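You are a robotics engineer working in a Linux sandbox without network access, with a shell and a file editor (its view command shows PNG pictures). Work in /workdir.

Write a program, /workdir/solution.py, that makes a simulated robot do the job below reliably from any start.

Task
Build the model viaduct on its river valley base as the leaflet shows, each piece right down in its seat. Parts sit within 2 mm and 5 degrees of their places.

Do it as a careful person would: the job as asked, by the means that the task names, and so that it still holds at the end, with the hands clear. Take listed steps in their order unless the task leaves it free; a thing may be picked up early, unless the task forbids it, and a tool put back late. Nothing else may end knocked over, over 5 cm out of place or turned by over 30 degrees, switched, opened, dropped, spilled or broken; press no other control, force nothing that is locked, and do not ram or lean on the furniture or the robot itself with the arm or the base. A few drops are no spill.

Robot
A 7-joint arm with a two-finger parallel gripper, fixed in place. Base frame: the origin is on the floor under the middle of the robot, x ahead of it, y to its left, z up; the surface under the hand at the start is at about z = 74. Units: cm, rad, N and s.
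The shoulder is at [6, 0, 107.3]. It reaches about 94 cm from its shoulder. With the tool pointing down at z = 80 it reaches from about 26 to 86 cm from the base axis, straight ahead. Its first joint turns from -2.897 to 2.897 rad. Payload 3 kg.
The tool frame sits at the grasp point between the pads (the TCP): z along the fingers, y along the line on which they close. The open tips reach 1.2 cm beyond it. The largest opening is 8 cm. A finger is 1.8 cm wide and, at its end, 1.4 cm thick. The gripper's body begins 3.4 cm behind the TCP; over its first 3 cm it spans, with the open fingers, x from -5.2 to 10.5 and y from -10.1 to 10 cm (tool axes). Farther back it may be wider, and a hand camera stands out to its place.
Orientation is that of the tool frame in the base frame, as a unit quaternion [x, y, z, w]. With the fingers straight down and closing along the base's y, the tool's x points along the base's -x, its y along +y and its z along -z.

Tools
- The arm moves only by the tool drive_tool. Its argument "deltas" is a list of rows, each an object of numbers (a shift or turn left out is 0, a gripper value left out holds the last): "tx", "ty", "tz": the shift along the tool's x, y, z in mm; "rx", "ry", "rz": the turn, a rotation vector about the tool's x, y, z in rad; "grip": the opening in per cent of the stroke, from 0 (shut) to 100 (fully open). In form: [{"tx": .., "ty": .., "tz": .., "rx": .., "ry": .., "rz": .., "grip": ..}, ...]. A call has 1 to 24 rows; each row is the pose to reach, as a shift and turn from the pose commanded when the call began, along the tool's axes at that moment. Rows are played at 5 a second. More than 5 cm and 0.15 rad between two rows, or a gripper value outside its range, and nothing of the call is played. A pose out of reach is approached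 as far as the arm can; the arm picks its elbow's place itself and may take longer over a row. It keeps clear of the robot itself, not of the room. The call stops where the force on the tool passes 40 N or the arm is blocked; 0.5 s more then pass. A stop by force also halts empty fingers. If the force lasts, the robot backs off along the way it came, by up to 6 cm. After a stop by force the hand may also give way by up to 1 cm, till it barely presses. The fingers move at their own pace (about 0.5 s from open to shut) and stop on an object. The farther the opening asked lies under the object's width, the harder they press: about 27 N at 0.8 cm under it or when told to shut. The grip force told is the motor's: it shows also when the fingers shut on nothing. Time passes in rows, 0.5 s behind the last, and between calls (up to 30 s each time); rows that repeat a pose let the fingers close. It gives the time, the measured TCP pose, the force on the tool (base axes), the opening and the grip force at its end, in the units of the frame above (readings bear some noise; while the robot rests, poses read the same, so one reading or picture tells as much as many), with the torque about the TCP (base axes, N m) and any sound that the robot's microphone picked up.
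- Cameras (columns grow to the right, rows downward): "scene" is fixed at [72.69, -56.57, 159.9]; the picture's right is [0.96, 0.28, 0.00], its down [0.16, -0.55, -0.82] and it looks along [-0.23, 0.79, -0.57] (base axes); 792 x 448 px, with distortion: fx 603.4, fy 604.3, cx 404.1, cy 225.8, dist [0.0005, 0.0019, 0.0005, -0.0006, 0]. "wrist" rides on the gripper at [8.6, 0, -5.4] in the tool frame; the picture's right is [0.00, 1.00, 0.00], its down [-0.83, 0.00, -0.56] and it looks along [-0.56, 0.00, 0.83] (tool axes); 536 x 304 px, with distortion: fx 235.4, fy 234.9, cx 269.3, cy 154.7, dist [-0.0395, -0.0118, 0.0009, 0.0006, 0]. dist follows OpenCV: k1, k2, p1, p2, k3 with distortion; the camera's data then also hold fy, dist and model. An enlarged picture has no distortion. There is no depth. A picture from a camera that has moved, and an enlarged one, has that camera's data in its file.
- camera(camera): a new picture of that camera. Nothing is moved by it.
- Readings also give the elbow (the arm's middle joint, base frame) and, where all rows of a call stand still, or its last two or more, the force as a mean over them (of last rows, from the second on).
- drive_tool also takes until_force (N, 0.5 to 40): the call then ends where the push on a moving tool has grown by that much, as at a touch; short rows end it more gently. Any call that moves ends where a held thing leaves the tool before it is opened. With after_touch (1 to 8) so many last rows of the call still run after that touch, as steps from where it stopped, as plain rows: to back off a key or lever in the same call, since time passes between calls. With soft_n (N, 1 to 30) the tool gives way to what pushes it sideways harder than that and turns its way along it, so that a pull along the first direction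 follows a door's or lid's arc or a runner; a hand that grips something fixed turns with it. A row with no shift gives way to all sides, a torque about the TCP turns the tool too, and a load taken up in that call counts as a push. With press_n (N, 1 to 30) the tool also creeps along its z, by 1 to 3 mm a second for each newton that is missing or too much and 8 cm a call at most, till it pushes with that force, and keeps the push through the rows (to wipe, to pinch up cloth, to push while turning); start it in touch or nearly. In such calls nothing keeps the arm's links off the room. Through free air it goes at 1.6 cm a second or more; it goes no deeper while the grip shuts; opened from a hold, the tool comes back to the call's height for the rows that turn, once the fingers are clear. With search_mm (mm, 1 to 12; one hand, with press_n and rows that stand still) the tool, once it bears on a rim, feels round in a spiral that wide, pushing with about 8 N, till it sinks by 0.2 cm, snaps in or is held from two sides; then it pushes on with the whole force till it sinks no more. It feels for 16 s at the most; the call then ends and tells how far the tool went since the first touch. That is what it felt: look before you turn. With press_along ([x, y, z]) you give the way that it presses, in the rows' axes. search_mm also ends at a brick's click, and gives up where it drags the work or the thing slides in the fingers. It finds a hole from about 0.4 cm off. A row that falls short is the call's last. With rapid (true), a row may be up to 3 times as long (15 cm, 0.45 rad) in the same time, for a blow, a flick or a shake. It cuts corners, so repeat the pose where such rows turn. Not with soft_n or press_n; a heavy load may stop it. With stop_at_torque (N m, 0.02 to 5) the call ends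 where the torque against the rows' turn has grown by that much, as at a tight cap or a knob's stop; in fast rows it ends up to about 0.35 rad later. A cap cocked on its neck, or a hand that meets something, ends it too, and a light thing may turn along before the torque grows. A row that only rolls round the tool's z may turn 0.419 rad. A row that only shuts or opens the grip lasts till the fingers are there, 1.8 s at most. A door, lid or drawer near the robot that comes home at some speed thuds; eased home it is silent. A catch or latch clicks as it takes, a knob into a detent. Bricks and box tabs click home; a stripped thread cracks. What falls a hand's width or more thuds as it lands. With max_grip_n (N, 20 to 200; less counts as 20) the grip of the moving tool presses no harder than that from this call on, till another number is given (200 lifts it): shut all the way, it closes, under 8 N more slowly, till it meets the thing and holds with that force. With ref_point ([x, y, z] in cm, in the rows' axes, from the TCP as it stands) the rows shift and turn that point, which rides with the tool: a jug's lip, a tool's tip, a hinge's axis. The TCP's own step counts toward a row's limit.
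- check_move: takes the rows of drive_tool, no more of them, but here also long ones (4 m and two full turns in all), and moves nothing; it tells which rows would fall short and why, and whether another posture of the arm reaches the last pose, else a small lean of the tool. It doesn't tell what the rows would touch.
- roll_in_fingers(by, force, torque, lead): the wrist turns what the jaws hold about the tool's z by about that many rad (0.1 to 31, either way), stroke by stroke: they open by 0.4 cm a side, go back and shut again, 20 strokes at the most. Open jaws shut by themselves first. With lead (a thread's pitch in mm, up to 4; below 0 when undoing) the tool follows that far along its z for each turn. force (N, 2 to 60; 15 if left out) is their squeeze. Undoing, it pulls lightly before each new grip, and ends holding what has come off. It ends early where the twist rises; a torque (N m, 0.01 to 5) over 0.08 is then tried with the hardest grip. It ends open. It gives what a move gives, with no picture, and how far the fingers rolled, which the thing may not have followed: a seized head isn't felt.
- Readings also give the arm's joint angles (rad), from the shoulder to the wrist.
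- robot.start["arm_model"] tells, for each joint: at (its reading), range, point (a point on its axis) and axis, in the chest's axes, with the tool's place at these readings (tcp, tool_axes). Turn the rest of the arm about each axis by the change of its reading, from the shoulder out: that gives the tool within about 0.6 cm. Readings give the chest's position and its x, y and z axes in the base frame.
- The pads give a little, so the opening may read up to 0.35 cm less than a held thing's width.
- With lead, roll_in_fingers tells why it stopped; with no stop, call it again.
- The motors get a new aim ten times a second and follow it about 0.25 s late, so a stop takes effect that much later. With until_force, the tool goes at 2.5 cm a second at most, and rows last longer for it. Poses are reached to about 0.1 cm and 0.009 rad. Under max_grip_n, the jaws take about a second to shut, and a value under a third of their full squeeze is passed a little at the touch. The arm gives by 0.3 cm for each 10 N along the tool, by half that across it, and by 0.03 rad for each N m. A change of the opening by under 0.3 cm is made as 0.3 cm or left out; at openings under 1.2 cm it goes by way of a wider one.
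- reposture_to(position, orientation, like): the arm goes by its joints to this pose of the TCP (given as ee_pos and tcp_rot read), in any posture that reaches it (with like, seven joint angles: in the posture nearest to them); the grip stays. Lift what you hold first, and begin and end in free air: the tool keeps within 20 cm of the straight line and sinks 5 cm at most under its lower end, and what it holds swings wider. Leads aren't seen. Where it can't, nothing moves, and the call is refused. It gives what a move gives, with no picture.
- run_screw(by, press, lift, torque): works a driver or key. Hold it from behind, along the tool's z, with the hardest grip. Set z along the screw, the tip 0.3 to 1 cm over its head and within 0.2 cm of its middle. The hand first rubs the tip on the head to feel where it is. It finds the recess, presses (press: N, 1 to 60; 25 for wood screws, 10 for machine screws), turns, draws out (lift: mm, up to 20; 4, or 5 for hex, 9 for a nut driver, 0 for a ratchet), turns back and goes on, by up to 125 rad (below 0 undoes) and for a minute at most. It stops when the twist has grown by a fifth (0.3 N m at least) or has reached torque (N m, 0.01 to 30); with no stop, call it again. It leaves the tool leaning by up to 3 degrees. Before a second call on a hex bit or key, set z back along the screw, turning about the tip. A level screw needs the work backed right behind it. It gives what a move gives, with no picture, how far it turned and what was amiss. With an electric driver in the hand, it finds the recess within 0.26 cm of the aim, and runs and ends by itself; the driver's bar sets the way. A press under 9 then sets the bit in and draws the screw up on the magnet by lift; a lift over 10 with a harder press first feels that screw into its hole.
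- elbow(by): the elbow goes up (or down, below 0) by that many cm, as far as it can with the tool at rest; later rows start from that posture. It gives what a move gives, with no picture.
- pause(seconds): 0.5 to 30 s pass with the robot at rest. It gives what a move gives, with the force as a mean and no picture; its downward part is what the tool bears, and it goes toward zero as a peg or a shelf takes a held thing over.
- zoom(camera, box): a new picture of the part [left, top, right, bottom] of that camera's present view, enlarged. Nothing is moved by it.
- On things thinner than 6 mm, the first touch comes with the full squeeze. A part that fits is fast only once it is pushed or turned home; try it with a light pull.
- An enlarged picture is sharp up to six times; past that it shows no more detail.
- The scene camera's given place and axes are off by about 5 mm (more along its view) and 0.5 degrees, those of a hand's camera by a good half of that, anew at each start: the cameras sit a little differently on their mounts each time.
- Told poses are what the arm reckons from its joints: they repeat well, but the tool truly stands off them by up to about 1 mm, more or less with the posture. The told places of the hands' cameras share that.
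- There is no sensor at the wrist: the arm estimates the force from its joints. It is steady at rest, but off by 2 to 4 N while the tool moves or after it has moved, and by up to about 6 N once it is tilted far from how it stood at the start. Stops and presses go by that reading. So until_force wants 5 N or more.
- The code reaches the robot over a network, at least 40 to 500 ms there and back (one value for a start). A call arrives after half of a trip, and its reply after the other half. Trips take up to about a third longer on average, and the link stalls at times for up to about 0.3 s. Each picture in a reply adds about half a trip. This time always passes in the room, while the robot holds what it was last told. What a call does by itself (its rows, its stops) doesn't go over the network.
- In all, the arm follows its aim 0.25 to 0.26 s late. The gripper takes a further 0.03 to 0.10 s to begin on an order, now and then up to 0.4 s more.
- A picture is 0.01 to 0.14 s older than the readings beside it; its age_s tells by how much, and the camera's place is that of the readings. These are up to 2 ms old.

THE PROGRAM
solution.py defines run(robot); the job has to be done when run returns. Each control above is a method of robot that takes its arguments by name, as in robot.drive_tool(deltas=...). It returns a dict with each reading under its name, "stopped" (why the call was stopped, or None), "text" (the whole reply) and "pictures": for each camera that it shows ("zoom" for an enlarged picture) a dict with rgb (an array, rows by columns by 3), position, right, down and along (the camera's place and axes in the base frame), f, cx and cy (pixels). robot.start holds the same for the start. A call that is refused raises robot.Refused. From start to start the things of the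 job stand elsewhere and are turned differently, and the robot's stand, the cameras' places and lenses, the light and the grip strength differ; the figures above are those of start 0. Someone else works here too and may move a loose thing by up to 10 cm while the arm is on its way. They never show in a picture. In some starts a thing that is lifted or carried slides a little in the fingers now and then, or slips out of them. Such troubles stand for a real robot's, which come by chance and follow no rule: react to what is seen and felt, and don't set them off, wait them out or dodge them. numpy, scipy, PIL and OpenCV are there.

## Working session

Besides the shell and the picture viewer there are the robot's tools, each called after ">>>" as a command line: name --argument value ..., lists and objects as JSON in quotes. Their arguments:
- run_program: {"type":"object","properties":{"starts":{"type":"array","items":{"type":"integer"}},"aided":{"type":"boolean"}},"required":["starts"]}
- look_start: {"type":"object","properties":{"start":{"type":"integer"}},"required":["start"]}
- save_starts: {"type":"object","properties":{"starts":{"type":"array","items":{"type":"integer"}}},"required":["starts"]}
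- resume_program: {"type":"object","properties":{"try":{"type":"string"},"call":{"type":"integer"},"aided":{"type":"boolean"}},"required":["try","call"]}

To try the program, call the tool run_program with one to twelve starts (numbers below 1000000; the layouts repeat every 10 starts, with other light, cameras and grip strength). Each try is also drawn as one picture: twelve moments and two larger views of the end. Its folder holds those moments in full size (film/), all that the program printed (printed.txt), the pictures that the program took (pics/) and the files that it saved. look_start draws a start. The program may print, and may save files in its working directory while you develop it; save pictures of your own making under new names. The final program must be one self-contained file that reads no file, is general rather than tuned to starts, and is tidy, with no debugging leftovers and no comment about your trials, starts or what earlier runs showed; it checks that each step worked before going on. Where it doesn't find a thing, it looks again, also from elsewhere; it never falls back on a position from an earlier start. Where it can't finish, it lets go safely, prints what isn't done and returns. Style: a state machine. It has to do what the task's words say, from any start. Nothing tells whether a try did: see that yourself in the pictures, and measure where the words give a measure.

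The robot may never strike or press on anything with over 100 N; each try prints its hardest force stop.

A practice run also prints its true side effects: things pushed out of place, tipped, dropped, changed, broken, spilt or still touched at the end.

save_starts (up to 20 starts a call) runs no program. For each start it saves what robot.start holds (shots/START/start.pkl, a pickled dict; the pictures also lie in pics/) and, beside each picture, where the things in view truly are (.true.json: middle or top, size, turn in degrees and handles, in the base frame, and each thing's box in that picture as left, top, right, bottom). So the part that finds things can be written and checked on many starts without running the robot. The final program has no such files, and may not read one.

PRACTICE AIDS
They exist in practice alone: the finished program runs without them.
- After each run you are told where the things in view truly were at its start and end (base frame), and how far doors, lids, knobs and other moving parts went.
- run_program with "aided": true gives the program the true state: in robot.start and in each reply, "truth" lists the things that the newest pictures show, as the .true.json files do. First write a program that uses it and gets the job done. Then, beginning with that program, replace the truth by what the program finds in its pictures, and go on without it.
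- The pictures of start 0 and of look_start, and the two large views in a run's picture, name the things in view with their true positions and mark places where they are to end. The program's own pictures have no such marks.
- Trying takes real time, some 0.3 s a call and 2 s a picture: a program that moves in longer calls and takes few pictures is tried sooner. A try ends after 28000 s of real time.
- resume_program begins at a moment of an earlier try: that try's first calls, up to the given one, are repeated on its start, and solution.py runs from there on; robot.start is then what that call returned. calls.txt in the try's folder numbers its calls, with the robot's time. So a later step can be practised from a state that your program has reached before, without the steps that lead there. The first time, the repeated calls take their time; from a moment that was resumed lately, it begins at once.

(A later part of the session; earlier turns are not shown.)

```bash
cd /workdir; sed -n 1,330p dev/builder.py
```

```text
# ---------------------------------------------------------------- the state machine

# Where the hand camera looks from, in the base's frame: the point looked at, camera yaw and lean in degrees.
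STATIONS = [(-28, -6, 290, 0), (-14, -6, 345, 12), (0, -10, 270, -15), (14, -6, 195, 0),
            (34, -8, 230, 12), (34, -8, 310, 0)]

# The ways in which a pose may be off, as shifts and turns, the likeliest first.
LYING = np.array([(0.3, 0.3, 0.06, 0.003, 0.003, 0.03), (1.2, 1.2, 0.06, 0.003, 0.003, 0.12)])
PROPPED = np.maximum(LYING, (0, 0, 0.2, 0.03, 0.03, 0))
STANDING = np.array([(0.12, 0.12, 0.08, 0.003, 0.003, 0.005), (0.5, 0.5, 0.08, 0.003, 0.003, 0.02)])
PUSHED_ASIDE = np.vstack([STANDING, (1.8, 1.8, 0.08, 0.003, 0.003, 0.075)])
SEATED = np.array([(0.15, 0.15, 0.2, 0.02, 0.02, 0.02), (0.6, 0.6, 0.8, 0.08, 0.08, 0.08)])
GRIPPED = np.array([(0.08, 0.07, 0.06, 0.012, 0.008, 0.012), (0.3, 0.07, 0.4, 0.012, 0.05, 0.012)])
HELD = np.array([(0.03, 0.05, 0.2, 0.012, 0.008, 0.012), (0.03, 0.05, 0.7, 0.012, 0.008, 0.012),
                 (0.06, 0.05, 0.1, 0.012, 0.06, 0.012), (0.6, 0.07, 1.5, 0.012, 0.12, 0.012)])
SHAKEN = np.vstack([(0.1, 0.05, 0.3, 0.012, 0.05, 0.012), HELD[[0, 3]]])

PUSH = 14.0
# A part's way in between two neighbours: its leading end's shift towards them and height over them, and its tilt.
DIP = [(-0.15, 0.4, 0.045), (-0.3, 0.4, 0.09), (-0.3, 0.1, 0.09), (-0.3, -0.25, 0.09), (-0.3, -0.55, 0.09),
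       (-0.3, -0.55, 0.09), (-0.08, -0.55, 0.09), (0.16, -0.55, 0.09), (0.16, -0.55, 0.09), (0.16, -0.55, 0.06),
       (0.16, -0.55, 0.03), (0.16, -0.55, 0), (0.16, -0.55, 0), (0, -0.8, 0)]
RETRY_SHIFTS = 0.08 * np.array([(0, 0, 0), (0, 0, 0), (0, 1, 0), (0, -1, 0), (1, 0, 0), (-1, 0, 0)])


class Builder:
    """Each state is a method that does one thing, checks it and returns the state that follows."""

    def __init__(self, robot):
        self.arm = Arm(robot)
        self.cameras = Cameras(robot, self.arm)
        self.bench = Bench(self.arm)
        self.job, self.carrying = None, False
        self.last_seen, self.searches = {}, 0
        self.surveyed = self.door_known = False
        self.setbacks, self.fresh_starts = Counter(), Counter()

    def run(self):
        state = self.find_base
        while state:
            state = self.advance(state)

    def advance(self, state):
        try:
            return state()
        except self.arm.robot.Refused as refusal:
            print(f"The robot refused: {refusal}")
            return None if state == self.give_up else self.start_afresh

    def setback(self, reason, limit, state):
        """Goes on with a state, unless the same thing has gone wrong too often for the present step."""
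        key = reason, len(self.bench.built)
        self.setbacks[key] += 1
        if self.setbacks[key] <= limit:
            return state
        print(f"Trouble: {reason}.")
        return self.start_afresh

    def lose(self, part, reason, where=None):
        """Forgets a part, so that it is looked for round its last place or another point."""
        self.bench.loose.remove(part)
        self.last_seen[part.kind] = part.middle if where is None else where.copy()
        self.carrying, self.searches = False, 0
        self.door_known &= part.kind is not HUT
        return self.setback(f"the {part.kind.name} {reason}", 5, self.seek)

    def slipped_out(self):
        return self.lose(self.job.part, "slipped out", self.arm.tool[:3, 3])

    # ---- moving

    def outline(self, tool):
        """Points on the hand and on what it carries, with the tool at a pose."""
        points = [PALM_SKIN, finger_skin(self.arm.gap)]
        if self.carrying:
            points.append(apply(self.job.held, self.job.part.kind.skin))
        return apply(tool, np.vstack(points))

    def above(self, tool, margin):
        obstacles = self.bench.others(self.job.part if self.carrying else None)
        return raised(tool, max(0.0, self.bench.headroom(self.outline(tool), obstacles, margin)))

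    def rise_to(self, height):
        """Lifts the empty hand to at least a height over the table, and opens it."""
        arm = self.arm
        arm.move(arm.within_reach(raised(arm.aim, max(0.0, TABLE + height - arm.aim[2, 3]))))
        arm.set_opening(STROKE)

    def travel(self, goal, opening=None):
        """Goes to a pose over everything in between, and by a wider way if cut short.

        The empty hand stays high, since things may have been moved; a load is lifted no higher than it has to be."""
        arm = self.arm
        for margin, spare in ((2.5, 0.7), (6.0, 4.0)):
            way = arm.way(arm.aim, goal, lambda place: self.above(place, margin)[2, 3], 0.7 * self.carrying, spare)
            if arm.follow(way, opening):
                return True
            if self.carrying and self.dropped():
                break
        return False

    def target(self):
        job = self.job
        return job.goal if job.step is None else self.bench.base.pose @ job.goal

    def hover(self, height, aside=0.0):
        """The tool pose that holds the part over its goal, shifted along the viaduct by `aside`."""
        shift = (aside, 0, height) + RETRY_SHIFTS[self.job.part.tries % len(RETRY_SHIFTS)]
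        return pose(self.bench.base.pose[:3, :3] @ shift) @ self.target() @ inverse(self.job.held)

    def height_left(self):
        return (self.arm.tool @ self.job.held - self.target())[2, 3]

    def dropped(self):
        return not self.arm.holds(self.job.grip.width)

    # ---- looking

    def pictures_of(self, points):
        return [self.cameras.look("wrist"), self.cameras.look("wrist", points)]

    def tour(self, tools):
        """Pictures of the hand camera from some poses, taken in the handier order."""
        if offset(tools[-1], self.arm.tool) < offset(tools[0], self.arm.tool):
            tools = tools[::-1]
        views = []
        for tool in tools:
            self.travel(self.above(tool, 2.5))
            views.append(self.cameras.look("wrist"))
        return views

    def close_look(self, points, camera_yaw):
        """Pictures of some points, slantwise from one side."""
        views = self.tour([self.cameras.aimed(points.mean(axis=0), camera_yaw, 0.2, 6)])
        return views + [self.cameras.look("wrist", points)]

    def refit_part(self, views, part, frame=None, scale=1.0):
        level = part.up[2] > 0.9997
        frame = flat_pose(*part.middle, yaw_of(part.pose)) if frame is None else frame
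        found = refit(views, [part], self.bench.things, frame, (LYING if level else PROPPED) * scale, 0.35)
        if found and not level:
            self.bench.bed(part)
        return found

    def refit_model(self, views, frame, priors=STANDING):
        return refit(views, self.bench.model, self.bench.things, frame, priors)

    def calibrate(self, views):
        self.cameras.correct("wrist", calibrate(views, self.bench.things, self.cameras.correction["wrist"]))

    # ---- taking stock

    def find_base(self):
        arm, bench = self.arm, self.bench
        spots = spots_in(flat_pose(*arm.shoulder[:2], TABLE), 176, 176, 1.5)
        spots = spots[np.abs(np.linalg.norm(spots[:, :2] - arm.shoulder[:2], axis=1) - 60) < 28]
        for camera in ("scene", "wrist"):
            places = upright_at("table", spots, all_yaws(BASE))
            for base in search([self.cameras.look(camera)], BASE, [], places, least=0.35):
                reverse = bench.built and base.pose[:3, 0] @ bench.base.pose[:3, 0] < 0
                bench.base = base
                bench.lay_flat(base.pose @ HALF_TURN if reverse else base.pose)
                return self.survey
        return self.setback("the base is not to be seen", 4, self.look_round)

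    def look_round(self):
        """Swings the hand aside, high over the table, which gives both cameras a new view."""
        arm, tries = self.arm, sum(self.setbacks.values())
        self.rise_to(36)
        bearing = np.arctan2(*(arm.aim[:2, 3] - arm.shoulder[:2])[::-1]) + 0.35 * tries * (-1) ** tries
        place = np.r_[arm.shoulder[:2] + 48 * np.array([np.cos(bearing), np.sin(bearing)]), TABLE + 36]
        arm.move(pose(place, tool_axes(bearing + np.pi)))
        return self.find_base

    def survey(self):
        """Finds the base exactly, then the trays and the pieces on them."""
        bench, height = self.bench, 24 + 3 * self.fresh_starts[len(self.bench.built)]
        self.rise_to(height)
        bench.trays, bench.loose = [], []
        origin = bench.base.pose
        views = self.tour([self.cameras.aimed(apply(origin, (x, y, 0)), yaw_of(origin) + np.radians(yaw),
                                              np.radians(lean), height) for x, y, yaw, lean in STATIONS])
        locate(views, bench.model, [], origin, STANDING[0] * (7, 7, 3, 1, 1, 5))
        bench.lay_flat(bench.base.pose)
        self.calibrate(views)
        if not self.refit_model(views, origin):
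            self.cameras.correction["wrist"] = np.eye(4)
            return self.setback("the base is not to be seen", 4, self.look_round)
        if not bench.built and turn_to_fit(views, Part(BASE, bench.base.pose), [], 0.02):
            bench.lay_flat(bench.base.pose @ HALF_TURN)
            return self.setback("the base's front is in doubt", 2, self.survey)
        spots = spots_in(bench.base.pose @ flat_pose(0, -8, 0), 110, 50, 1.5)
        for tray_kind, kinds in TRAYS.items():
            best, places = [], upright_at("table", spots, all_yaws(tray_kind))
            guesses = search(views, tray_kind, bench.things, places, 3, least=0.2)
            for tray, end in product(guesses, tray_kind.ends):
                best = max(best, self.search_tray(views, Part(tray_kind, tray.pose @ end)), key=len)
                if len(best) > sum(map(bench.missing, kinds)):
                    break
            if best:
                bench.trays.append(best[0])
                bench.loose += best[1:]
                spots = spots[best[0].distance(spots, 6.0) > 5]
        self.calibrate(views)
        self.surveyed, self.door_known, self.searches = True, False, 0
        return self.select

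    def search_tray(self, views, tray):
        """The tray, followed by the pieces that stand square on it."""
        found = [tray]
        for kind in filter(self.bench.missing, TRAYS[tray.kind]):
            if kind is PARAPET:
                spots = apply(tray.pose, [(x, y, TRAY) for x, y in HOLDERS])
            else:
                spots = spots_in(raised(tray.pose, TRAY), *tray.shape.high[:2] * 2, kind.grain)
            places = upright_at("wood", spots, yaw_of(tray.pose) + np.arange(2 if kind.reversible else 4) * np.pi / 2)
            found += search(views, kind, self.bench.things + found, places, self.bench.missing(kind))
        return found

    def seek(self):
        """Looks for missing pieces, in whatever way they lie, in widening circles and from new sides."""
        arm, bench, step = self.arm, self.bench, self.bench.next_step
        kind = next(filter(bench.missing, PIECES))
        home = (bench.tray_of(kind) or bench.base).middle
        last = self.last_seen.get(kind, home)
        circles = [(last, 14, 21), (last, 22, 24), (home, 22, 24), (bench.base.middle, 32, 29)]
        middle, radius, height = circles[self.searches]
        middle = np.r_[middle[:2], TABLE + 1]
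        inward = np.arctan2(*(arm.shoulder - middle)[1::-1])
        sides = (-55, 45, 135) if self.searches % 2 == 0 else (-85, 0, 95, 170)
        self.rise_to(height)
        views = self.tour([self.cameras.aimed(middle, inward - np.radians(side), 0.0, height) for side in sides])
        for part in list(bench.loose):
            near = np.linalg.norm((part.middle - middle)[:2]) < radius
            if near and in_sight(views, part, bench.things) and not self.refit_part(views, part):
                bench.loose.remove(part)
                self.last_seen[part.kind] = part.middle
        part = self.try_place(views, LEAFLET[step][0], bench.seat(step))
        if part and offset(part.pose, bench.seat(step), part.shape.hull) < 0.25:
            bench.enter(part, step)
        if self.job:
            self.try_place(views, self.job.part.kind, self.job.origin)
        for kind in filter(bench.missing, PIECES):
            places = bench.places_to_fall(kind, middle, radius)
            for part in search(views, kind, bench.things, places, bench.missing(kind), tilt=0.05):
                bench.bed(part)
                bench.loose.append(part)
        self.searches += 1
        return self.select

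    def try_place(self, views, kind, place):
        """Looks for a missing piece at a likely place. Gives the piece, or None."""
        bench, guess = self.bench, Part(kind, place)
        if bench.missing(kind) and refit(views, [guess], bench.things, place, SEATED, SEEN):
            if not guess.overlaps(bench.loose):
                bench.loose.append(guess)
                return guess
        return None

    def look_at_door(self):
        """Tells the hut's front from its back."""
        hut = next(part for part in self.bench.loose if part.kind is HUT)
        if apply(inverse(hut.pose), self.arm.shoulder)[1] < 0:
            hut.pose = hut.pose @ HALF_TURN
        views = self.close_look(hut.corners, yaw_of(hut.pose) + np.pi / 2)
        if not self.refit_part(views, hut):
            return self.lose(hut, "is not where it was")
        door, wall = brightness(views[-1], apply(hut.pose @ HALF_TURN, DOOR_AND_WALL))
        if door > wall + 0.3:
            hut.pose = hut.pose @ HALF_TURN
        self.door_known = True
        return self.select

    # ---- taking a piece

    def select(self):
        bench, step = self.bench, self.bench.next_step
        if not self.surveyed:
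            if self.fresh_starts[len(bench.built)] > 2:
                return self.give_up
            return self.survey if bench.base else self.find_base
        if step is None:
            return self.last_look
        if self.searches < 4 and any(map(bench.missing, PIECES)):
            return self.seek
        kind = LEAFLET[step][0]
        if kind is HUT and not self.door_known and any(part.lie == 0 for part in bench.loose):
            return self.look_at_door
        self.job = bench.plan(step)
        if not self.job:
            return self.setback(f"no {kind.name} can be taken", 0, self.select)
        return self.look_at_end if self.job.part.kind is TRACK else self.approach

    def look_at_end(self):
        """Finds where the long track lies lengthwise."""
        part = self.job.part
        tool = part.pose @ self.job.grip.tool
        views = self.tour([self.above(raised(tool @ pose((17, 0, 0)), 7), 2.5)])
        end = pose(apply(tool, (19, 0, 0)), part.pose[:3, :3])
        if not self.refit_part(views, part, end, (3, 1, 1, 1, 0.3, 0.3)):
            return self.lose(part, "is not where it was")
        return self.approach

    def approach(self):
        """Hovers over the part and looks whether it lies where, and which way round, it is thought to."""
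        job, part = self.job, self.job.part
        aim = part.in_jaws(job.grip) @ job.grip.tool
        if not self.travel(self.above(aim, 1.8), job.taking):
            return self.setback("the way is blocked", 2, self.select)
        views = [self.cameras.look("wrist", part.corners, 2.0)]
        if not self.refit_part(views, part):
            return self.lose(part, "is not where it was")
        if part.kind is ABUTMENT:
            turn_to_fit(views, part, self.bench.things, 0.05)
        if offset(part.in_jaws(job.grip) @ job.grip.tool, aim) > 0.6:
            return self.setback("the part keeps moving", 5, self.select)
        return self.grasp

    def grasp(self):
        arm, job, part = self.arm, self.job, self.job.part
        aim = part.in_jaws(job.grip) @ job.grip.tool
        over = raised(aim, arm.aim[2, 3] - aim[2, 3] - 0.5)
        arm.follow(arm.path(arm.aim, over, 0.5) + arm.path(over, aim, 0.65), until_force=8)
        if offset(arm.tool, aim) < 0.35:
            if arm.stopped:
                arm.slide(UP * 0.2)
            arm.set_opening(0)
            if not self.dropped():
```

```bash
cd /workdir; sed -n 331,640p dev/builder.py
```

```text
                # The jaws centre and square the part, so only a miss within their plane remains.
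                miss = pose_twist(inverse(arm.tool) @ aim) * (1, 0, 1, 0, 1, 0)
                job.gripped = job.held = twist_pose(miss) @ inverse(job.grip.tool)
                self.carrying = True
                self.measure_held([self.cameras.look("wrist", part.corners)], GRIPPED)
                return self.pull_tray if job.tow else self.carry
            arm.set_opening(job.taking)
        arm.move(self.above(arm.aim, 1.8), 1.5)
        part.failed_grips[job.grip] += 1
        return self.setback(f"the {part.kind.name} could not be gripped", 4, self.select)

    def pull_tray(self):
        """Draws a tray back from the viaduct by the parapet in the jaws, which is still in its holder."""
        arm, job, start = self.arm, self.job, self.arm.tool
        arm.slide(-2.0 * self.bench.base.pose[:3, 1], 0.3, until_force=10)
        for body in job.tow:
            body.pose = pose((arm.tool - start)[:3, 3] * (1, 1, 0)) @ body.pose
        job.origin, self.bench.pulled = job.part.pose, True
        return self.carry

    def carry(self):
        arm, stopover = self.arm, self.job.step is None
        arrived = arm.slide(UP * 1.5, 0.7) and self.travel(self.above(self.hover(0), 3.0 if stopover else 1.0))
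        if self.dropped():
            return self.slipped_out()
        if not arrived:
            return self.setback("the way is blocked", 2, self.carry)
        return self.set_down if stopover else self.align

    def measure_held(self, views, priors=HELD):
        arm, job = self.arm, self.job
        job.part.pose = arm.tool @ job.gripped
        found = refit(views, [job.part], self.bench.things, arm.tool, priors, 0.35)
        job.held = inverse(arm.tool) @ job.part.pose
        if priors is not HELD or offset(job.held, job.gripped) > 0.2:
            job.gripped = job.held
        return found

    # ---- putting it down

    def over_goal(self, height, aside):
        """The pose that, without any turn, brings the part over its goal; with `aside` None only to the height."""
        arm, held = self.arm, self.job.held
        shift = (self.hover(height, aside or 0) @ held - arm.tool @ held)[:3, 3] * (UP if aside is None else 1)
        return pose(arm.tool[:3, 3] + shift, arm.aim[:3, :3])

    def lower(self, height, aside, step, force, touching=True):
        """Sets the part over its goal, then goes straight down to a height."""
        arm, goal = self.arm, self.over_goal(height, aside)
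        over = raised(goal, (arm.aim - goal)[2, 3] - 0.15)
        return arm.follow([over] + arm.path(over, goal, step), None, touching, until_force=force)

    def set_down(self):
        """Stands the part on a tray."""
        job = self.job
        if self.measure_held([self.cameras.look("wrist")]):
            self.arm.move(self.above(self.hover(0), 1.0), 0.5, until_force=8)
        self.lower(0.3, 0, 0.6, 8) and self.lower(-0.8, None, 0.15, 6)
        if self.dropped():
            return self.slipped_out()
        job.part.pose = self.target()
        job.part.stopovers += 1
        self.last_seen[job.part.kind] = job.part.middle
        return self.shift_grip if job.part.kind is PARAPET and job.part.lie == 0 else self.release

    def shift_grip(self):
        """A parapet would topple off its tongue, so the fingers stay close round it on their way to the next grip."""
        bench, job = self.bench, self.job
        alike = [grip for grip in PARAPET.grips if grip.tool[:3, 1] @ job.grip.tool[:3, 1] > 0]
        onward = bench.to_seat([job.part], bench.next_step, alike)
        if not onward:
            return self.release
        self.arm.set_opening(job.grip.width + 0.6)
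        self.job, self.carrying = onward, False
        return self.grasp

    def measure(self):
        """Finds the held part and the model in the same pictures, so that the camera's errors cancel."""
        arm, job = self.arm, self.job
        job.part.pose = arm.tool @ job.held
        views = self.pictures_of(np.vstack([job.part.corners, apply(self.target(), job.part.shape.hull)]))
        return self.refit_model(views, self.target()) & self.measure_held(views)

    def straighten(self, height, aside):
        """Corrects the hand till the part hangs true over its goal."""
        arm, job = self.arm, self.job
        for _ in range(6):
            aim = self.hover(height, aside)
            askew = pose(job.part.pose[:3, 3], self.target()[:3, :3])
            if (offset(aim @ job.held, job.part.pose, job.part.shape.hull, 2) < 0.3
                    and offset(askew, job.part.pose, job.part.shape.hull) < 0.2
                    and offset(askew, job.part.pose, job.part.kind.foot, 2) < 0.055 + job.part.shape.radius / 300):
                break
            if not arm.nudge(aim, self.bench.base.pose[:3, 0]):
                return False
            self.measure()
        return True

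    def descend(self, height, aside):
        """Lowers the part freely to a height and straightens it there. False if it has met something."""
        gripped = self.job.gripped
        if not self.lower(height, aside, 0.45, 9, touching=False):
            return False
        self.measure()
        return self.job.gripped is gripped and self.straighten(height, 0)

    def feel(self, height):
        """Lowers the part just into a narrow place, and feels for the way in if it comes to bear on the rim."""
        self.lower(height, 0, 0.25, 10)
        if self.height_left() > height + 0.15 and not self.dropped():
            self.arm.feel_down()
        return self.height_left() < height + 0.15

    def align(self):
        """Brings the part down to just over the first narrow place: a gap between two neighbours, or its seat."""
        bench, job = self.bench, self.job
        bench.lay_flat(bench.base.pose)
        if not self.measure():
            return self.look_again("is not to be seen over its seat")
        sides, top = bench.neighbours(job.step)
        between, aside = len(sides) == 2, -0.2 * sum(sides)
        if (self.straighten(job.part.pose[2, 3] - self.target()[2, 3], aside)
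                and self.descend(top + 0.4 if between else job.part.kind.entry + 0.6, aside)):
            return self.pass_between if between else self.insert
        return self.back_off

    def pass_between(self):
        """One end of the part dips in between its neighbours with room to spare and is brought up against one of
        them. The other end then has all the play to itself."""
        arm, job = self.arm, self.job
        top = self.bench.neighbours(job.step)[1]
        level, ways = self.over_goal(top, 0), []
        for side in SIDES:
            edge = pose(self.target()[:3, 3], self.bench.base.pose[:3, :3]) @ pose((side * SPAN / 2, 0, top))
            ways.append([edge @ twist_pose(np.array([side * along, 0, height, 0, side * tilt, 0]))
                         @ inverse(edge) @ level for along, height, tilt in DIP])
        way = max(ways, key=lambda poses: min(arm.posture(place)[0] for place in poses))
        passed = arm.follow(way, touching=True, until_force=10) and self.descend(job.part.kind.entry + 0.5, None)
        return self.insert if passed else self.back_off

    def insert(self):
        """Pushes the part home. A parapet would turn in the fingers on the rim, so it is always felt in first."""
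        job = self.job
        if self.height_left() < 0.2:
            self.lower(-0.8, None, 0.2, PUSH)
        elif job.part.kind is not PARAPET and job.part.tries % 2 == 0:
            self.lower(-0.8, 0, 0.2, PUSH)
        elif self.feel(job.part.kind.entry - 0.35):
            self.lower(-0.8, None, 0.2, PUSH)
        return self.release if self.height_left() < 0.2 or self.dropped() else self.back_off

    def back_off(self):
        self.arm.move(self.above(self.arm.aim, 3.0), 1.0)
        self.job.part.tries += 1
        return self.look_again("does not go down into its seat")

    def look_again(self, reason):
        if self.dropped():
            return self.slipped_out()
        return self.setback(f"the {self.job.part.kind.name} {reason}", 5, self.look_aside)

    def look_aside(self):
        """Looks at the model and the held part from in front of the viaduct.

        A part that no longer sits in the fingers as it was taken is set down and taken anew."""
        job = self.job
        self.travel(raised(pose(-7 * self.bench.base.pose[:3, 1]) @ self.arm.aim, 1))
        if self.dropped():
            return self.slipped_out()
        job.part.pose = self.arm.tool @ job.held
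        views = self.pictures_of(job.part.corners)
        self.refit_model(views, self.target(), PUSHED_ASIDE)
        if self.measure_held(views, SHAKEN) and offset(job.held, inverse(job.grip.tool)) < 0.15:
            return self.carry
        return self.put_back

    def put_back(self):
        job = self.job
        job.part.pose = job.origin
        back = self.bench.placing(job.part, [(0, job.grip, job.taking)], job.part.lie, [job.grip])
        job.step, job.goal = None, back.goal if back else job.origin
        return self.carry

    def release(self):
        arm, job = self.arm, self.job
        job.part.pose = self.target()
        arm.set_opening(job.leaving)
        self.carrying = False
        # A part that has slid may catch on a pad with its ledge, so the hand first sinks to where it took hold.
        taken = job.part.pose @ job.grip.tool
        if (arm.tool - taken)[2, 3] > 0.3:
            arm.slide(UP * (taken - arm.aim)[2, 3], 0.3, until_force=8)
        over = self.above(arm.aim, 1.8)
        aside = pose(-4 * self.bench.base.pose[:3, 1] * (job.part.kind is PARAPET and job.step is not None)) @ over
        arm.follow(arm.path(arm.aim, over, 1.5) + arm.path(over, self.above(aside, 1.8), 2.5))
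        return self.verify

    # ---- checking

    def seat_gap(self, views, part, step, patch):
        """How far a patch of a part is beside or over its place in the model; infinite if it is not to be seen."""
        bench = self.bench
        bench.lay_flat(bench.base.pose)
        part.pose = bench.seat(step)
        self.refit_model(views, part.pose @ pose(patch.mean(axis=0)))
        part.pose = bench.seat(step)
        if not refit(views, [part], bench.things, part.pose @ pose(patch.mean(axis=0)), SEATED, 0.35):
            return np.inf
        shifts = apply(part.pose, patch) - apply(bench.seat(step), patch)
        return np.linalg.norm(np.maximum(shifts, (-np.inf, -np.inf, 0)), axis=1).max()

    def check_seat(self, part, step, views):
        """Enters a part as built if it sits in its seat, looking again from elsewhere while in doubt.

        Gives None in that case, else the state that mends it. The long track is checked at each end."""
        skin, front = part.kind.skin, yaw_of(self.bench.base.pose) - np.pi / 2
        patches = [skin[skin[:, 2] > skin[:, 2].max() - 7]]
        if part.kind is TRACK:
            patches, views = [skin[skin[:, 0] * side > 10] for side in SIDES], None
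        for patch in patches:
            points, gaps = apply(self.bench.seat(step), patch), []
            for look in chain([views] if views else [], (self.close_look(points, front + by) for by in (0, 0.7))):
                gaps.append((self.seat_gap(look, part, step, patch), part.pose))
                if gaps[-1][0] < 0.25:
                    break
            else:
                for _, part.pose in cheapest_first(gaps)[:1]:
                    return self.setback(f"the {part.kind.name} is not seated", 3, self.select)
                return self.lose(part, "has left its seat")
        self.bench.enter(part, step)
        return None

    def verify(self):
        job, part = self.job, self.job.part
        views = None if part.kind is TRACK and job.step else self.pictures_of(part.corners)
        there = not views or self.refit_part(views, part)
        if not there and self.came_along():
            return self.setback(f"the {part.kind.name} clings to the hand", 3, self.carry)
        if job.step is not None:
            return self.check_seat(part, job.step, views) or self.select
        return self.select if there else self.lose(part, "has moved")

    def came_along(self):
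        """Shuts the jaws to feel whether the part has clung to a finger. If so, it is held again."""
        self.arm.set_opening(0)
        self.carrying = not self.dropped()
        if not self.carrying:
            self.arm.set_opening(self.job.leaving)
        return self.carrying

    def last_look(self):
        """Makes sure that the pieces which nothing holds down are still in their seats."""
        bench = self.bench
        for x in (-SPAN, 0, SPAN):
            steps = [step for step, (kind, seat) in enumerate(LEAFLET) if kind is PARAPET and seat[0, 3] == x]
            views = self.close_look(np.vstack([bench.built[step].corners for step in steps]),
                                    yaw_of(bench.base.pose) - np.pi / 2)
            for step in steps:
                bench.loose.append(bench.built.pop(step))
                mend = self.check_seat(bench.loose[-1], step, views)
                if mend:
                    return mend
        self.rise_to(30)
        print("The viaduct is built.")
        return None

    # ---- when all else fails

    def start_afresh(self):
        """Puts down what the hand holds, and has stock taken anew."""
        done = len(self.bench.built)
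        self.fresh_starts[done] += 1
        self.setbacks.clear()
        self.surveyed = False
        if not self.carrying:
            return self.select
        return self.put_back if self.fresh_starts[done] <= 3 else self.give_up

    def give_up(self):
        undone = Counter(kind.name for step, (kind, _) in enumerate(LEAFLET) if step not in self.bench.built)
        print("Not done:", ", ".join(f"{count} x {name}" for name, count in undone.items()))
        if self.carrying:
            self.arm.slide(UP * (TABLE - self.arm.aim[2, 3]), 0.4, until_force=8)
            self.arm.set_opening(self.job.taking)
        self.rise_to(30)
        return None


def run(robot):
    Builder(robot).run()
```

```bash
cd /workdir; cat dev/sight.py
```

```text
# ---------------------------------------------------------------- edge matching

# How much the features vary within one surface, and how far a real edge's step may be from the expected.
GRAIN, SHADING = np.float32([0.09, 0.028, 0.02]), np.float32([0.27, 0.075, 0.048])
SEEN = 0.52


class Edges:
    """The visible, contrasting edges of some bodies in one view, cut into short pieces."""

    def __init__(self, rendering, bodies, piece=14.0):
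        view = self.view = rendering.view
        ends = view.crop(np.vstack([apply(body.pose, body.shape.points)[body.shape.edges[:, :2]] for body in bodies]))
        faces = np.vstack([body.shape.edges[:, 2:] + rendering.first[body] for body in bodies])
        owner = np.repeat(np.arange(len(bodies)), [len(body.shape.edges) for body in bodies])
        local = view.local(ends)
        span = np.diff(view.pixels(local), axis=1)[:, 0]
        length = np.linalg.norm(span, axis=1)
        counts = np.where((local[..., 2].min(axis=1) > 1) & (length > 7), np.ceil(length / piece), 0).astype(int)
        edge = np.repeat(np.arange(len(counts)), counts)
        rank = np.arange(len(edge)) - np.repeat(np.cumsum(counts) - counts, counts)
        trim = (1.5 / length[edge])[:, None]
        along = trim + (1 - 2 * trim) * (rank[:, None] + np.linspace(0.07, 0.93, 7)) / counts[edge, None]
        along /= along + (1 - along) * local[edge, 1:, 2] / local[edge, :1, 2]
        points = ends[edge, :1] + along[..., None] * (ends[edge, 1:] - ends[edge, :1])
        local = view.local(points)
        pixels = view.pixels(local)
        normal = span[edge, ::-1] * (-1, 1) / length[edge, None]

        near, far = (np.array([rendering.at(pixels + side * gap * normal[:, None]) for side in (-1, 1)])
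                     for gap in (1.4, 3.0))
        owned = ((near == faces[edge, :1]) | (near == faces[edge, 1:])).any(axis=0)
        hidden = (np.einsum("spkj,pkj->spk", rendering.planes[near], local) > 1 + 0.06 / local[..., 2]).any(axis=0)
        looks = rendering.features
        step = (looks[near[1]] + looks[far[1]] - looks[near[0]] - looks[far[0]]) / 2
        expected = np.sort(step, axis=1)[:, 3]
        clean = np.linalg.norm(looks[near] - looks[far], axis=-1).max(axis=0) < 0.22
        alike = np.linalg.norm(step - expected[:, None], axis=-1) < 0.25
        good = owned & ~hidden & alike & view.inside(pixels, 5)
        keep = (good.sum(axis=1) >= 5) & (contrast(expected) > 3.5)

        self.share = good[keep] / good[keep].sum(axis=1, keepdims=True)
        self.samples, self.normal, self.expected = pixels[keep], normal[keep], expected[keep]
        self.owner = owner[edge[keep]]
        plain = (good & clean).sum(axis=1)[keep] >= 5
        self.trust = np.where(plain, 1.0, 0.25) * (contrast(self.expected) / 4 - 0.6).clip(0, 1)
        self.points = np.einsum("pk,pkj->pj", self.share, points[keep])
        middle = view.local(self.points)
        slope = np.column_stack([self.normal, -(self.normal * middle[:, :2]).sum(axis=1) / middle[:, 2]])
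        self.gradient = (slope * view.f / middle[:, 2:]) @ view.pose[:3, :3].T

    def jacobian(self, frame):
        """Pixels across each piece for a small twist about `frame`, in that frame's axes."""
        lever = np.cross(self.points - frame[:3, 3], self.gradient)
        return np.hstack([self.gradient @ frame[:3, :3], lever @ frame[:3, :3]])

    def read(self, reach):
        """For each piece and offset across it: the exact place of a colour step there, and its score."""
        if not len(self.points):
            return np.zeros((2, 0, 2 * reach + 1))
        offsets = np.arange(-reach - 4, reach + 5)
        grid = self.samples[:, :, None] + offsets[:, None] * self.normal[:, None, None]
        values = sample(self.view.rgb, grid.reshape(len(grid), -1, 2)).reshape(*grid.shape[:3], 3)
        looks = features(np.einsum("pk,pkoc->poc", self.share, values))
        score = step_score((looks[:, 6:-2] + looks[:, 7:-1] - looks[:, 1:-7] - looks[:, 2:-6]) / 2,
                           self.expected[:, None])
        light = np.einsum("pk,pkoc->poc", self.share, 255 * (values / 255) ** GAMMA)
        change = gaussian_filter1d(light, 0.8, axis=1, order=1)
        direction = light[:, 6:-2] - light[:, 2:-6]
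        direction /= np.linalg.norm(direction, axis=2, keepdims=True) + 1e-6
        left, mid, right = ((change[:, k:k + 2 * reach + 1] * direction).sum(axis=2) for k in (3, 4, 5))
        peak = (mid >= left) & (mid > right) & (mid > 0.2)
        fraction = np.where(peak, 0.5 * (left - right) / np.minimum(left - 2 * mid + right, -1e-6), 0)
        return np.array([offsets[4:-4] + fraction, peak * score * self.trust[:, None]])


def contrast(step):
    return np.linalg.norm(step / GRAIN, axis=-1)


def step_score(seen, expected):
    """The chance that a colour step is the expected edge, rather than texture or some other edge."""
    size, miss = np.minimum(seen ** 2 @ GRAIN ** -2, 60), (seen - expected) ** 2 @ SHADING ** -2
    ratio = (3 + size) / (3 + miss)
    return 1 - 1 / (1 + ratio * ratio * ratio / 45)


def nearest_steps(steps, predicted, width):
    shifts, scores = steps
    weights = scores / (1 + ((shifts - predicted[:, None]) / width) ** 2) ** 2
    best = np.arange(len(predicted)), weights.argmax(axis=1)
    return shifts[best], weights[best]


def solve(steps, jacobian, sigma, so_far, start, width):
    """Robust least squares: the change of the unknowns that lays the pieces on the steps."""
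    change = start
    for tolerance in np.geomspace(width, 1.2, 5):
        shifts, weights = nearest_steps(steps, jacobian @ change, tolerance)
        weighted = jacobian.T * weights / tolerance ** 2
        change = np.linalg.solve(weighted @ jacobian + np.diag(sigma ** -2), weighted @ shifts - so_far / sigma ** 2)
    return change


def sweep(steps, jacobian, sigma, spread):
    """Tries a grid over the three least known unknowns; gives the best and the grid's pitch in pixels."""
    axes = [axis for axis in np.argsort(-spread)[:3] if spread[axis] > 1.5]
    if not axes:
        return np.zeros(6), 1.5
    counts = np.ceil(spread[axes] / 1.5).clip(1, 10).astype(int)
    pitch = max(1.5, (spread[axes] / counts).max())
    grid = np.zeros((np.prod(2 * counts + 1), 6))
    ticks = [np.linspace(-2.5, 2.5, 2 * count + 1) * sigma[axis] for axis, count in zip(axes, counts)]
    grid[:, axes] = np.stack(np.meshgrid(*ticks), axis=-1).reshape(-1, len(axes))
    lag = np.arange(-int(1.5 * pitch), int(1.5 * pitch) + 1)
    scores = grey_dilation(steps[1], structure=-0.35 * (lag[None] / pitch) ** 2, mode="constant").clip(0)
    rows = np.arange(0, len(scores), len(scores) // 500 + 1)
    columns = (grid @ jacobian[rows].T + scores.shape[1] / 2).astype(int).clip(0, scores.shape[1] - 1)
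    total = scores[rows, columns].sum(axis=1) - 0.3 * ((grid / sigma) ** 2).sum(axis=1)
    return grid[total.argmax()], pitch


def locate(views, group, scene, frame, sigma):
    """Moves a group of bodies as one till its edges meet those in the views.

    `sigma` tells how far it may be off, as a twist about `frame`. The result, from 0 to 1, is the
    share of the expected edges that were found, lowered if those that fix one direction are missing."""
    sigma, total = np.maximum(sigma, 1e-4), np.zeros(6)
    scene = [body for body in scene if body not in group] + list(group)
    for stage in range(3):
        edges = [Edges(Rendering(view, scene), group) for view in views]
        jacobian = np.vstack([found.jacobian(frame) for found in edges])
        if len(jacobian) < 8:
            return 0.0
        spread = 2.5 * sigma * np.percentile(np.abs(jacobian), 97, axis=0)
        reach = int(np.clip(np.linalg.norm(spread) + 4, 6, 70)) if stage == 0 else (8, 4)[stage - 1]
        steps = np.concatenate([found.read(reach) for found in edges], axis=1)
        start, width = sweep(steps, jacobian, sigma, spread) if stage == 0 else (np.zeros(6), 3.0 / stage)
        change = solve(steps, jacobian, sigma, total, start, width)
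        total += change
        motion = frame @ twist_pose(change) @ inverse(frame)
        frame = motion @ frame
        for body in group:
            body.pose = motion @ body.pose
    weights = nearest_steps(steps, jacobian @ change, 1.6)[1]
    trust = np.concatenate([found.trust for found in edges])
    found, expected = (jacobian.T * share @ jacobian + np.diag(2 / sigma ** 2) for share in (weights, trust))
    return float(min(weights.sum() / trust.sum(), eigh(found, expected, eigvals_only=True)[0] + 0.25))


def refit(views, group, scene, frame, priors, least=0.45):
    """Locates bodies near their known poses. On failure they stay as they were.

    `priors` are the ways in which they may be off, the likeliest first. A later one has to fit clearly
    better, and the last, which allows the most, better still."""
    before = best = [body.pose for body in group]
    record = 0.0
    for rank, sigma in enumerate(priors):
        quality = locate(views, group, scene, frame, sigma)
        if 0.25 < quality and (rank or quality < 0.7):
            moved = group[0].pose @ inverse(before[0]) @ frame
            quality = locate(views, group, scene, moved, np.min(priors, axis=0) / 2)
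        if quality > (max(SEEN, record + (0.08 if rank < len(priors) - 1 else 0.16)) if rank else least):
            record, best = quality, [body.pose for body in group]
        for body, place in zip(group, before):
            body.pose = place
        if record > 0.6:
            break
    for body, place in zip(group, best):
        body.pose = place
    return best is not before


def turn_to_fit(views, part, scene, margin=0.0):
    """Turns a thing end for end if the views show it better that way round. True if it was turned."""
    fits = []
    for place in (part.pose, part.pose @ HALF_TURN):
        part.pose = place
        for spread in (0.3, 0.15):
            quality = locate(views, [part], scene, pose(part.middle), spread * np.array([1, 1, 0.2, 0.01, 0.01, 0.1]))
        fits.append((quality, part.pose))
    turned = fits[1][0] > fits[0][0] + margin
    part.pose = fits[turned][1]
    return turned


def brightness(view, points):
    return features(sample(view.rgb, view.project(points)[None]))[0, :, 0]


def in_sight(views, body, scene):
    return sum(Edges(Rendering(view, scene), [body]).trust.sum() for view in views) > 20


def calibrate(views, bodies, known):
    """Fits bodies that lie at known heights and the hand camera's seat on its mount, all together.

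    `known` is the mount's correction so far. Gives the further correction."""
    first = 3 * len(bodies)
    mount, arm = [0.3, 0.3, 0.5] + [0.005] * 3, [0.03] * 3 + [0.0008] * 3
    sigma = np.array([0.5, 0.5, 0.03] * len(bodies) + mount + arm * len(views))
    total = np.zeros(len(sigma))
    total[first:first + 6] = pose_twist(known)
    correction = np.eye(4)
    for reach, width in ((12, 6.0), (7, 3.0), (4, 2.0)):
        blocks, steps = [], []
        for index, view in enumerate(views):
            edges = Edges(Rendering(view, bodies), bodies)
            rows = np.zeros((len(edges.points), len(sigma)))
            for number, body in enumerate(bodies):
                own = edges.owner == number
                rows[own, 3 * number:3 * number + 3] = edges.jacobian(pose(body.middle))[own][:, [0, 1, 5]]
            for column in (first, first + 6 + 6 * index):
                rows[:, column:column + 6] = -edges.jacobian(view.pose)
            blocks.append(rows)
            steps.append(edges.read(reach))
        change = solve(np.concatenate(steps, axis=1), np.vstack(blocks), sigma, total, np.zeros(len(sigma)), width)
        total += change
        for body, (x, y, yaw) in zip(bodies, change[:first].reshape(-1, 3)):
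            body.pose = pose(body.middle) @ flat_pose(x, y, 0, yaw) @ pose(-body.middle) @ body.pose
        shared, *own = change[first:].reshape(-1, 6)
        correction = correction @ twist_pose(shared)
        for view, twist in zip(views, own):
            view.pose = view.pose @ twist_pose(shared + twist)
    return correction


# ---------------------------------------------------------------- searching

SECTORS = 16


@lru_cache(maxsize=None)
def template(kind, rest, backdrop, sector):
    """Pairs of points on either side of a lying thing's edges, seen from one sector, and the steps between them."""
    body = Body(kind.shape, kind.rests[rest])
    azimuth, elevation = (sector % SECTORS) * 2 * np.pi / SECTORS, (sector // SECTORS + 0.5) * np.pi / 12
    along = -np.array([np.cos(azimuth) * np.cos(elevation), np.sin(azimuth) * np.cos(elevation), np.sin(elevation)])
    right = unit(np.cross(along, UP))
    distance, scale = 30 + 2 * kind.shape.radius, 4 / kind.grain
    size = int(2.6 * kind.shape.radius * scale) + 20
    camera = pose(body.middle - distance * along, np.column_stack([right, np.cross(along, right), along]))
    view = View(np.zeros((size, size, 3)), distance * scale, (size / 2, size / 2), camera)
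    rendering = Rendering(view, [body], backdrop)
    image = cv2.GaussianBlur(rendering.features[rendering.labels].astype(np.float32), (0, 0), 1.4)
    slopes = np.stack([cv2.Sobel(image, cv2.CV_32F, 1, 0), cv2.Sobel(image, cv2.CV_32F, 0, 1)], axis=-2)
    strength = np.linalg.norm(slopes, axis=(2, 3)) * (rendering.labels > 0)
    pixels = []
    while not pixels or (len(pixels) < 48 and strength.max() > 0.5):
        pixels.append(np.unravel_index(strength.argmax(), strength.shape)[::-1])
        cv2.circle(strength, tuple(map(int, pixels[-1])), max(4, size // 22), 0, -1)
    pixels = np.array(pixels)
    normal = np.linalg.svd(slopes[pixels[:, 1], pixels[:, 0]])[0][..., 0]
    inner, outer = (sample(image, (pixels + side * 4 * normal)[None])[0] for side in (-1, 1))
    rays = view.rays(pixels.astype(float))
    depth = 1 / np.einsum("ij,ij->i", rays, rendering.planes[rendering.at(pixels)]).clip(1e-3)
    points = apply(camera, rays * depth.clip(30, 30 + 4 * kind.shape.radius)[:, None])
    across = normal @ camera[:3, :2].T * kind.grain
    clear = contrast(outer - inner) > 4
    sides = (np.insert(points + side * across, 3, 1, axis=1)[clear].T.astype(np.float32) for side in SIDES)
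    return *sides, (outer - inner)[clear]


def scan(views, images, kind, rest, backdrop, frames):
    """Rates frames in which a thing may lie by how much of its outline the views' blurred features show there."""
    total, weight = np.zeros((2, len(frames)))
    for view, image in zip(views, images):
        spots = frames[:, :3, 3]
        shown = np.flatnonzero(view.inside(view.project(spots), -20) & (view.local(spots)[:, 2] > 5))
        placed = (inverse(view.pose)[:3] @ frames[shown]).astype(np.float32)
        x, y, z = -np.einsum("nij,ni->jn", placed[..., :3], placed[..., 3])
        band = (np.arctan2(z - kind.rests[rest][2, 3], np.hypot(x, y)) / (np.pi / 12)).astype(int).clip(0, 5)
        sectors = band * SECTORS + np.round(np.arctan2(y, x) * SECTORS / 2 / np.pi).astype(int) % SECTORS
        for sector in np.unique(sectors):
            *sides, expected = template(kind, rest, backdrop, int(sector))
            if len(expected) < 6:
                continue
            members = sectors == sector
            inner, outer = (view.pixels((placed[members] @ side).transpose(0, 2, 1)) for side in sides)
            seen = view.inside(inner, 2)
            scores = step_score(sample(image, outer) - sample(image, inner), expected) * seen
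            total[shown[members]] += scores.mean(axis=1)
            weight[shown[members]] += seen.mean(axis=1)
    return total / np.maximum(weight + 0.3, 1.0)


def spots_in(frame, length, width, pitch):
    """A grid over a rectangle about a frame's origin."""
    x, y = (np.linspace(-size / 2, size / 2, int(size / pitch) + 1) for size in (length, width))
    return apply(frame, np.stack(np.meshgrid(x, y, 0.0), axis=-1).reshape(-1, 3))


def all_yaws(kind, rest=0):
    full = np.pi if kind.reversible and rest == 0 else 2 * np.pi
    return np.linspace(0, full, int(full / kind.turn_grain) + 1, endpoint=False)


def upright_at(backdrop, spots, yaws):
    """Yields (rest, backdrop, frames) for a thing that stands upright at some spots, a yaw at a time."""
    for yaw in yaws:
        frames = np.tile(flat_pose(0, 0, 0, yaw), (len(spots), 1, 1))
        frames[:, :3, 3] = spots
        yield 0, backdrop, frames


@lru_cache(maxsize=None)
def undersides(kind, rest):
    """Tilts of a lying thing, and for each the points with which it may touch what is under it."""
    skin = apply(kind.rests[rest], kind.skin)
    skin[:, :2] -= 0.35 * skin[:, :2] / np.abs(skin[:, :2]).max(axis=0)
    steepest = np.minimum(0.5, 3.5 / np.abs(skin[:, 1::-1]).max(axis=0))
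    tilts = [turn(np.r_[steepest * shares, 0]) for shares in product(np.linspace(-1, 1, 9), repeat=2)
             if np.hypot(*shares) < 1.1]
    lowest = []
    for tilt in tilts:
        points = skin @ tilt.T
        points = points[np.argsort(points[:, 2])]
        lowest.append(points[np.unique(np.round(points[:, :2] / 0.6), axis=0, return_index=True)[1]])
    return np.array(tilts), lowest


def fallen_at(kind, backdrop, spots, relief):
    """Yields (rest, backdrop, frames) for a thing that has come down on some spots, tilted to lie as low as it can.

    `relief` holds square maps of the heights round the spots, at the pitch of the thing's grain."""
    middle = len(relief) // 2
    for rest in range(len(kind.rests)):
        tilts, lowest = undersides(kind, rest)
        for _, _, frames in upright_at(backdrop, spots, all_yaws(kind, rest)):
            heights = []
            for points in lowest:
                x, y = (np.round(frames[0, :2, :3] @ points.T / kind.grain).astype(int) + middle).clip(0, 2 * middle)
                heights.append((relief[x, y] - points[:, 2:].astype(np.float32)).max(axis=0))
            frames[:, :3, :3] = (frames[0, :3, :3] @ tilts)[np.argmin(heights, axis=0)]
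            frames[:, 2, 3] = np.min(heights, axis=0)
            yield rest, backdrop, frames


def best_guesses(views, kind, places, count):
    """Yields (score, frame, part) for the likeliest of some places, leaving out those that resemble a better one."""
    images, rated, given = [], [], []
    for rest, backdrop, frames in places:
        for view in views[len(images):]:
            blur = 0.35 * kind.grain * view.f / np.median(np.linalg.norm(view.local(frames[:, :3, 3]), axis=1))
            images.append(cv2.GaussianBlur(features(view.rgb).astype(np.float32), (0, 0), max(blur, 0.5)))
        scores = scan(views, images, kind, rest, backdrop, frames)
        for _ in range(3 * count + 4):
            best = scores.argmax()
            if scores[best] > 0.12:
                rated.append((scores[best] + 0.06 * (rest == 0), rest, frames[best].copy()))
            scores[np.linalg.norm(frames[:, :3, 3] - frames[best, :3, 3], axis=1) < 4 * kind.grain] = 0
    for score, rest, frame in sorted(rated, key=lambda entry: -entry[0]):
        if not any(rest == other and np.linalg.norm((frame - better)[:3, 3]) < 4 * kind.grain
                   and frame[:3, 0] @ better[:3, 0] > np.cos(4 * kind.turn_grain) for other, better in given):
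            given.append((rest, frame))
            yield score, frame, Part(kind, frame @ kind.rests[rest])


def search(views, kind, scene, places, count=1, tilt=0.0, least=0.45):
    """Finds up to `count` things of a kind that lie clear of the known ones, at some places or tilted a little more."""
    guesses = (guess for guess in best_guesses(views, kind, places, count)
               if not guess[2].overlaps(scene, 0.2 + 8 * tilt))
    slack = 0.6 * kind.grain
    sigma = np.array([max(slack, kind.shape.radius / 14), slack, 0.04 + 3 * tilt, tilt, tilt, 0.7 * kind.turn_grain])
    fitted = [(score + locate(views, [part], scene, frame, sigma), frame, part)
              for score, frame, part in islice(guesses, 3 * count + (18 if tilt else 6))]
    found = []
    for rating, frame, part in sorted(fitted, key=lambda entry: -entry[0]):
        if len(found) < count and rating > least and not part.overlaps(scene + found):
            if locate(views, [part], scene + found, frame, sigma / 2.5) > least:
                if not kind.reversible:
                    turn_to_fit(views, part, scene + found)
                found.append(part)
    return found
```

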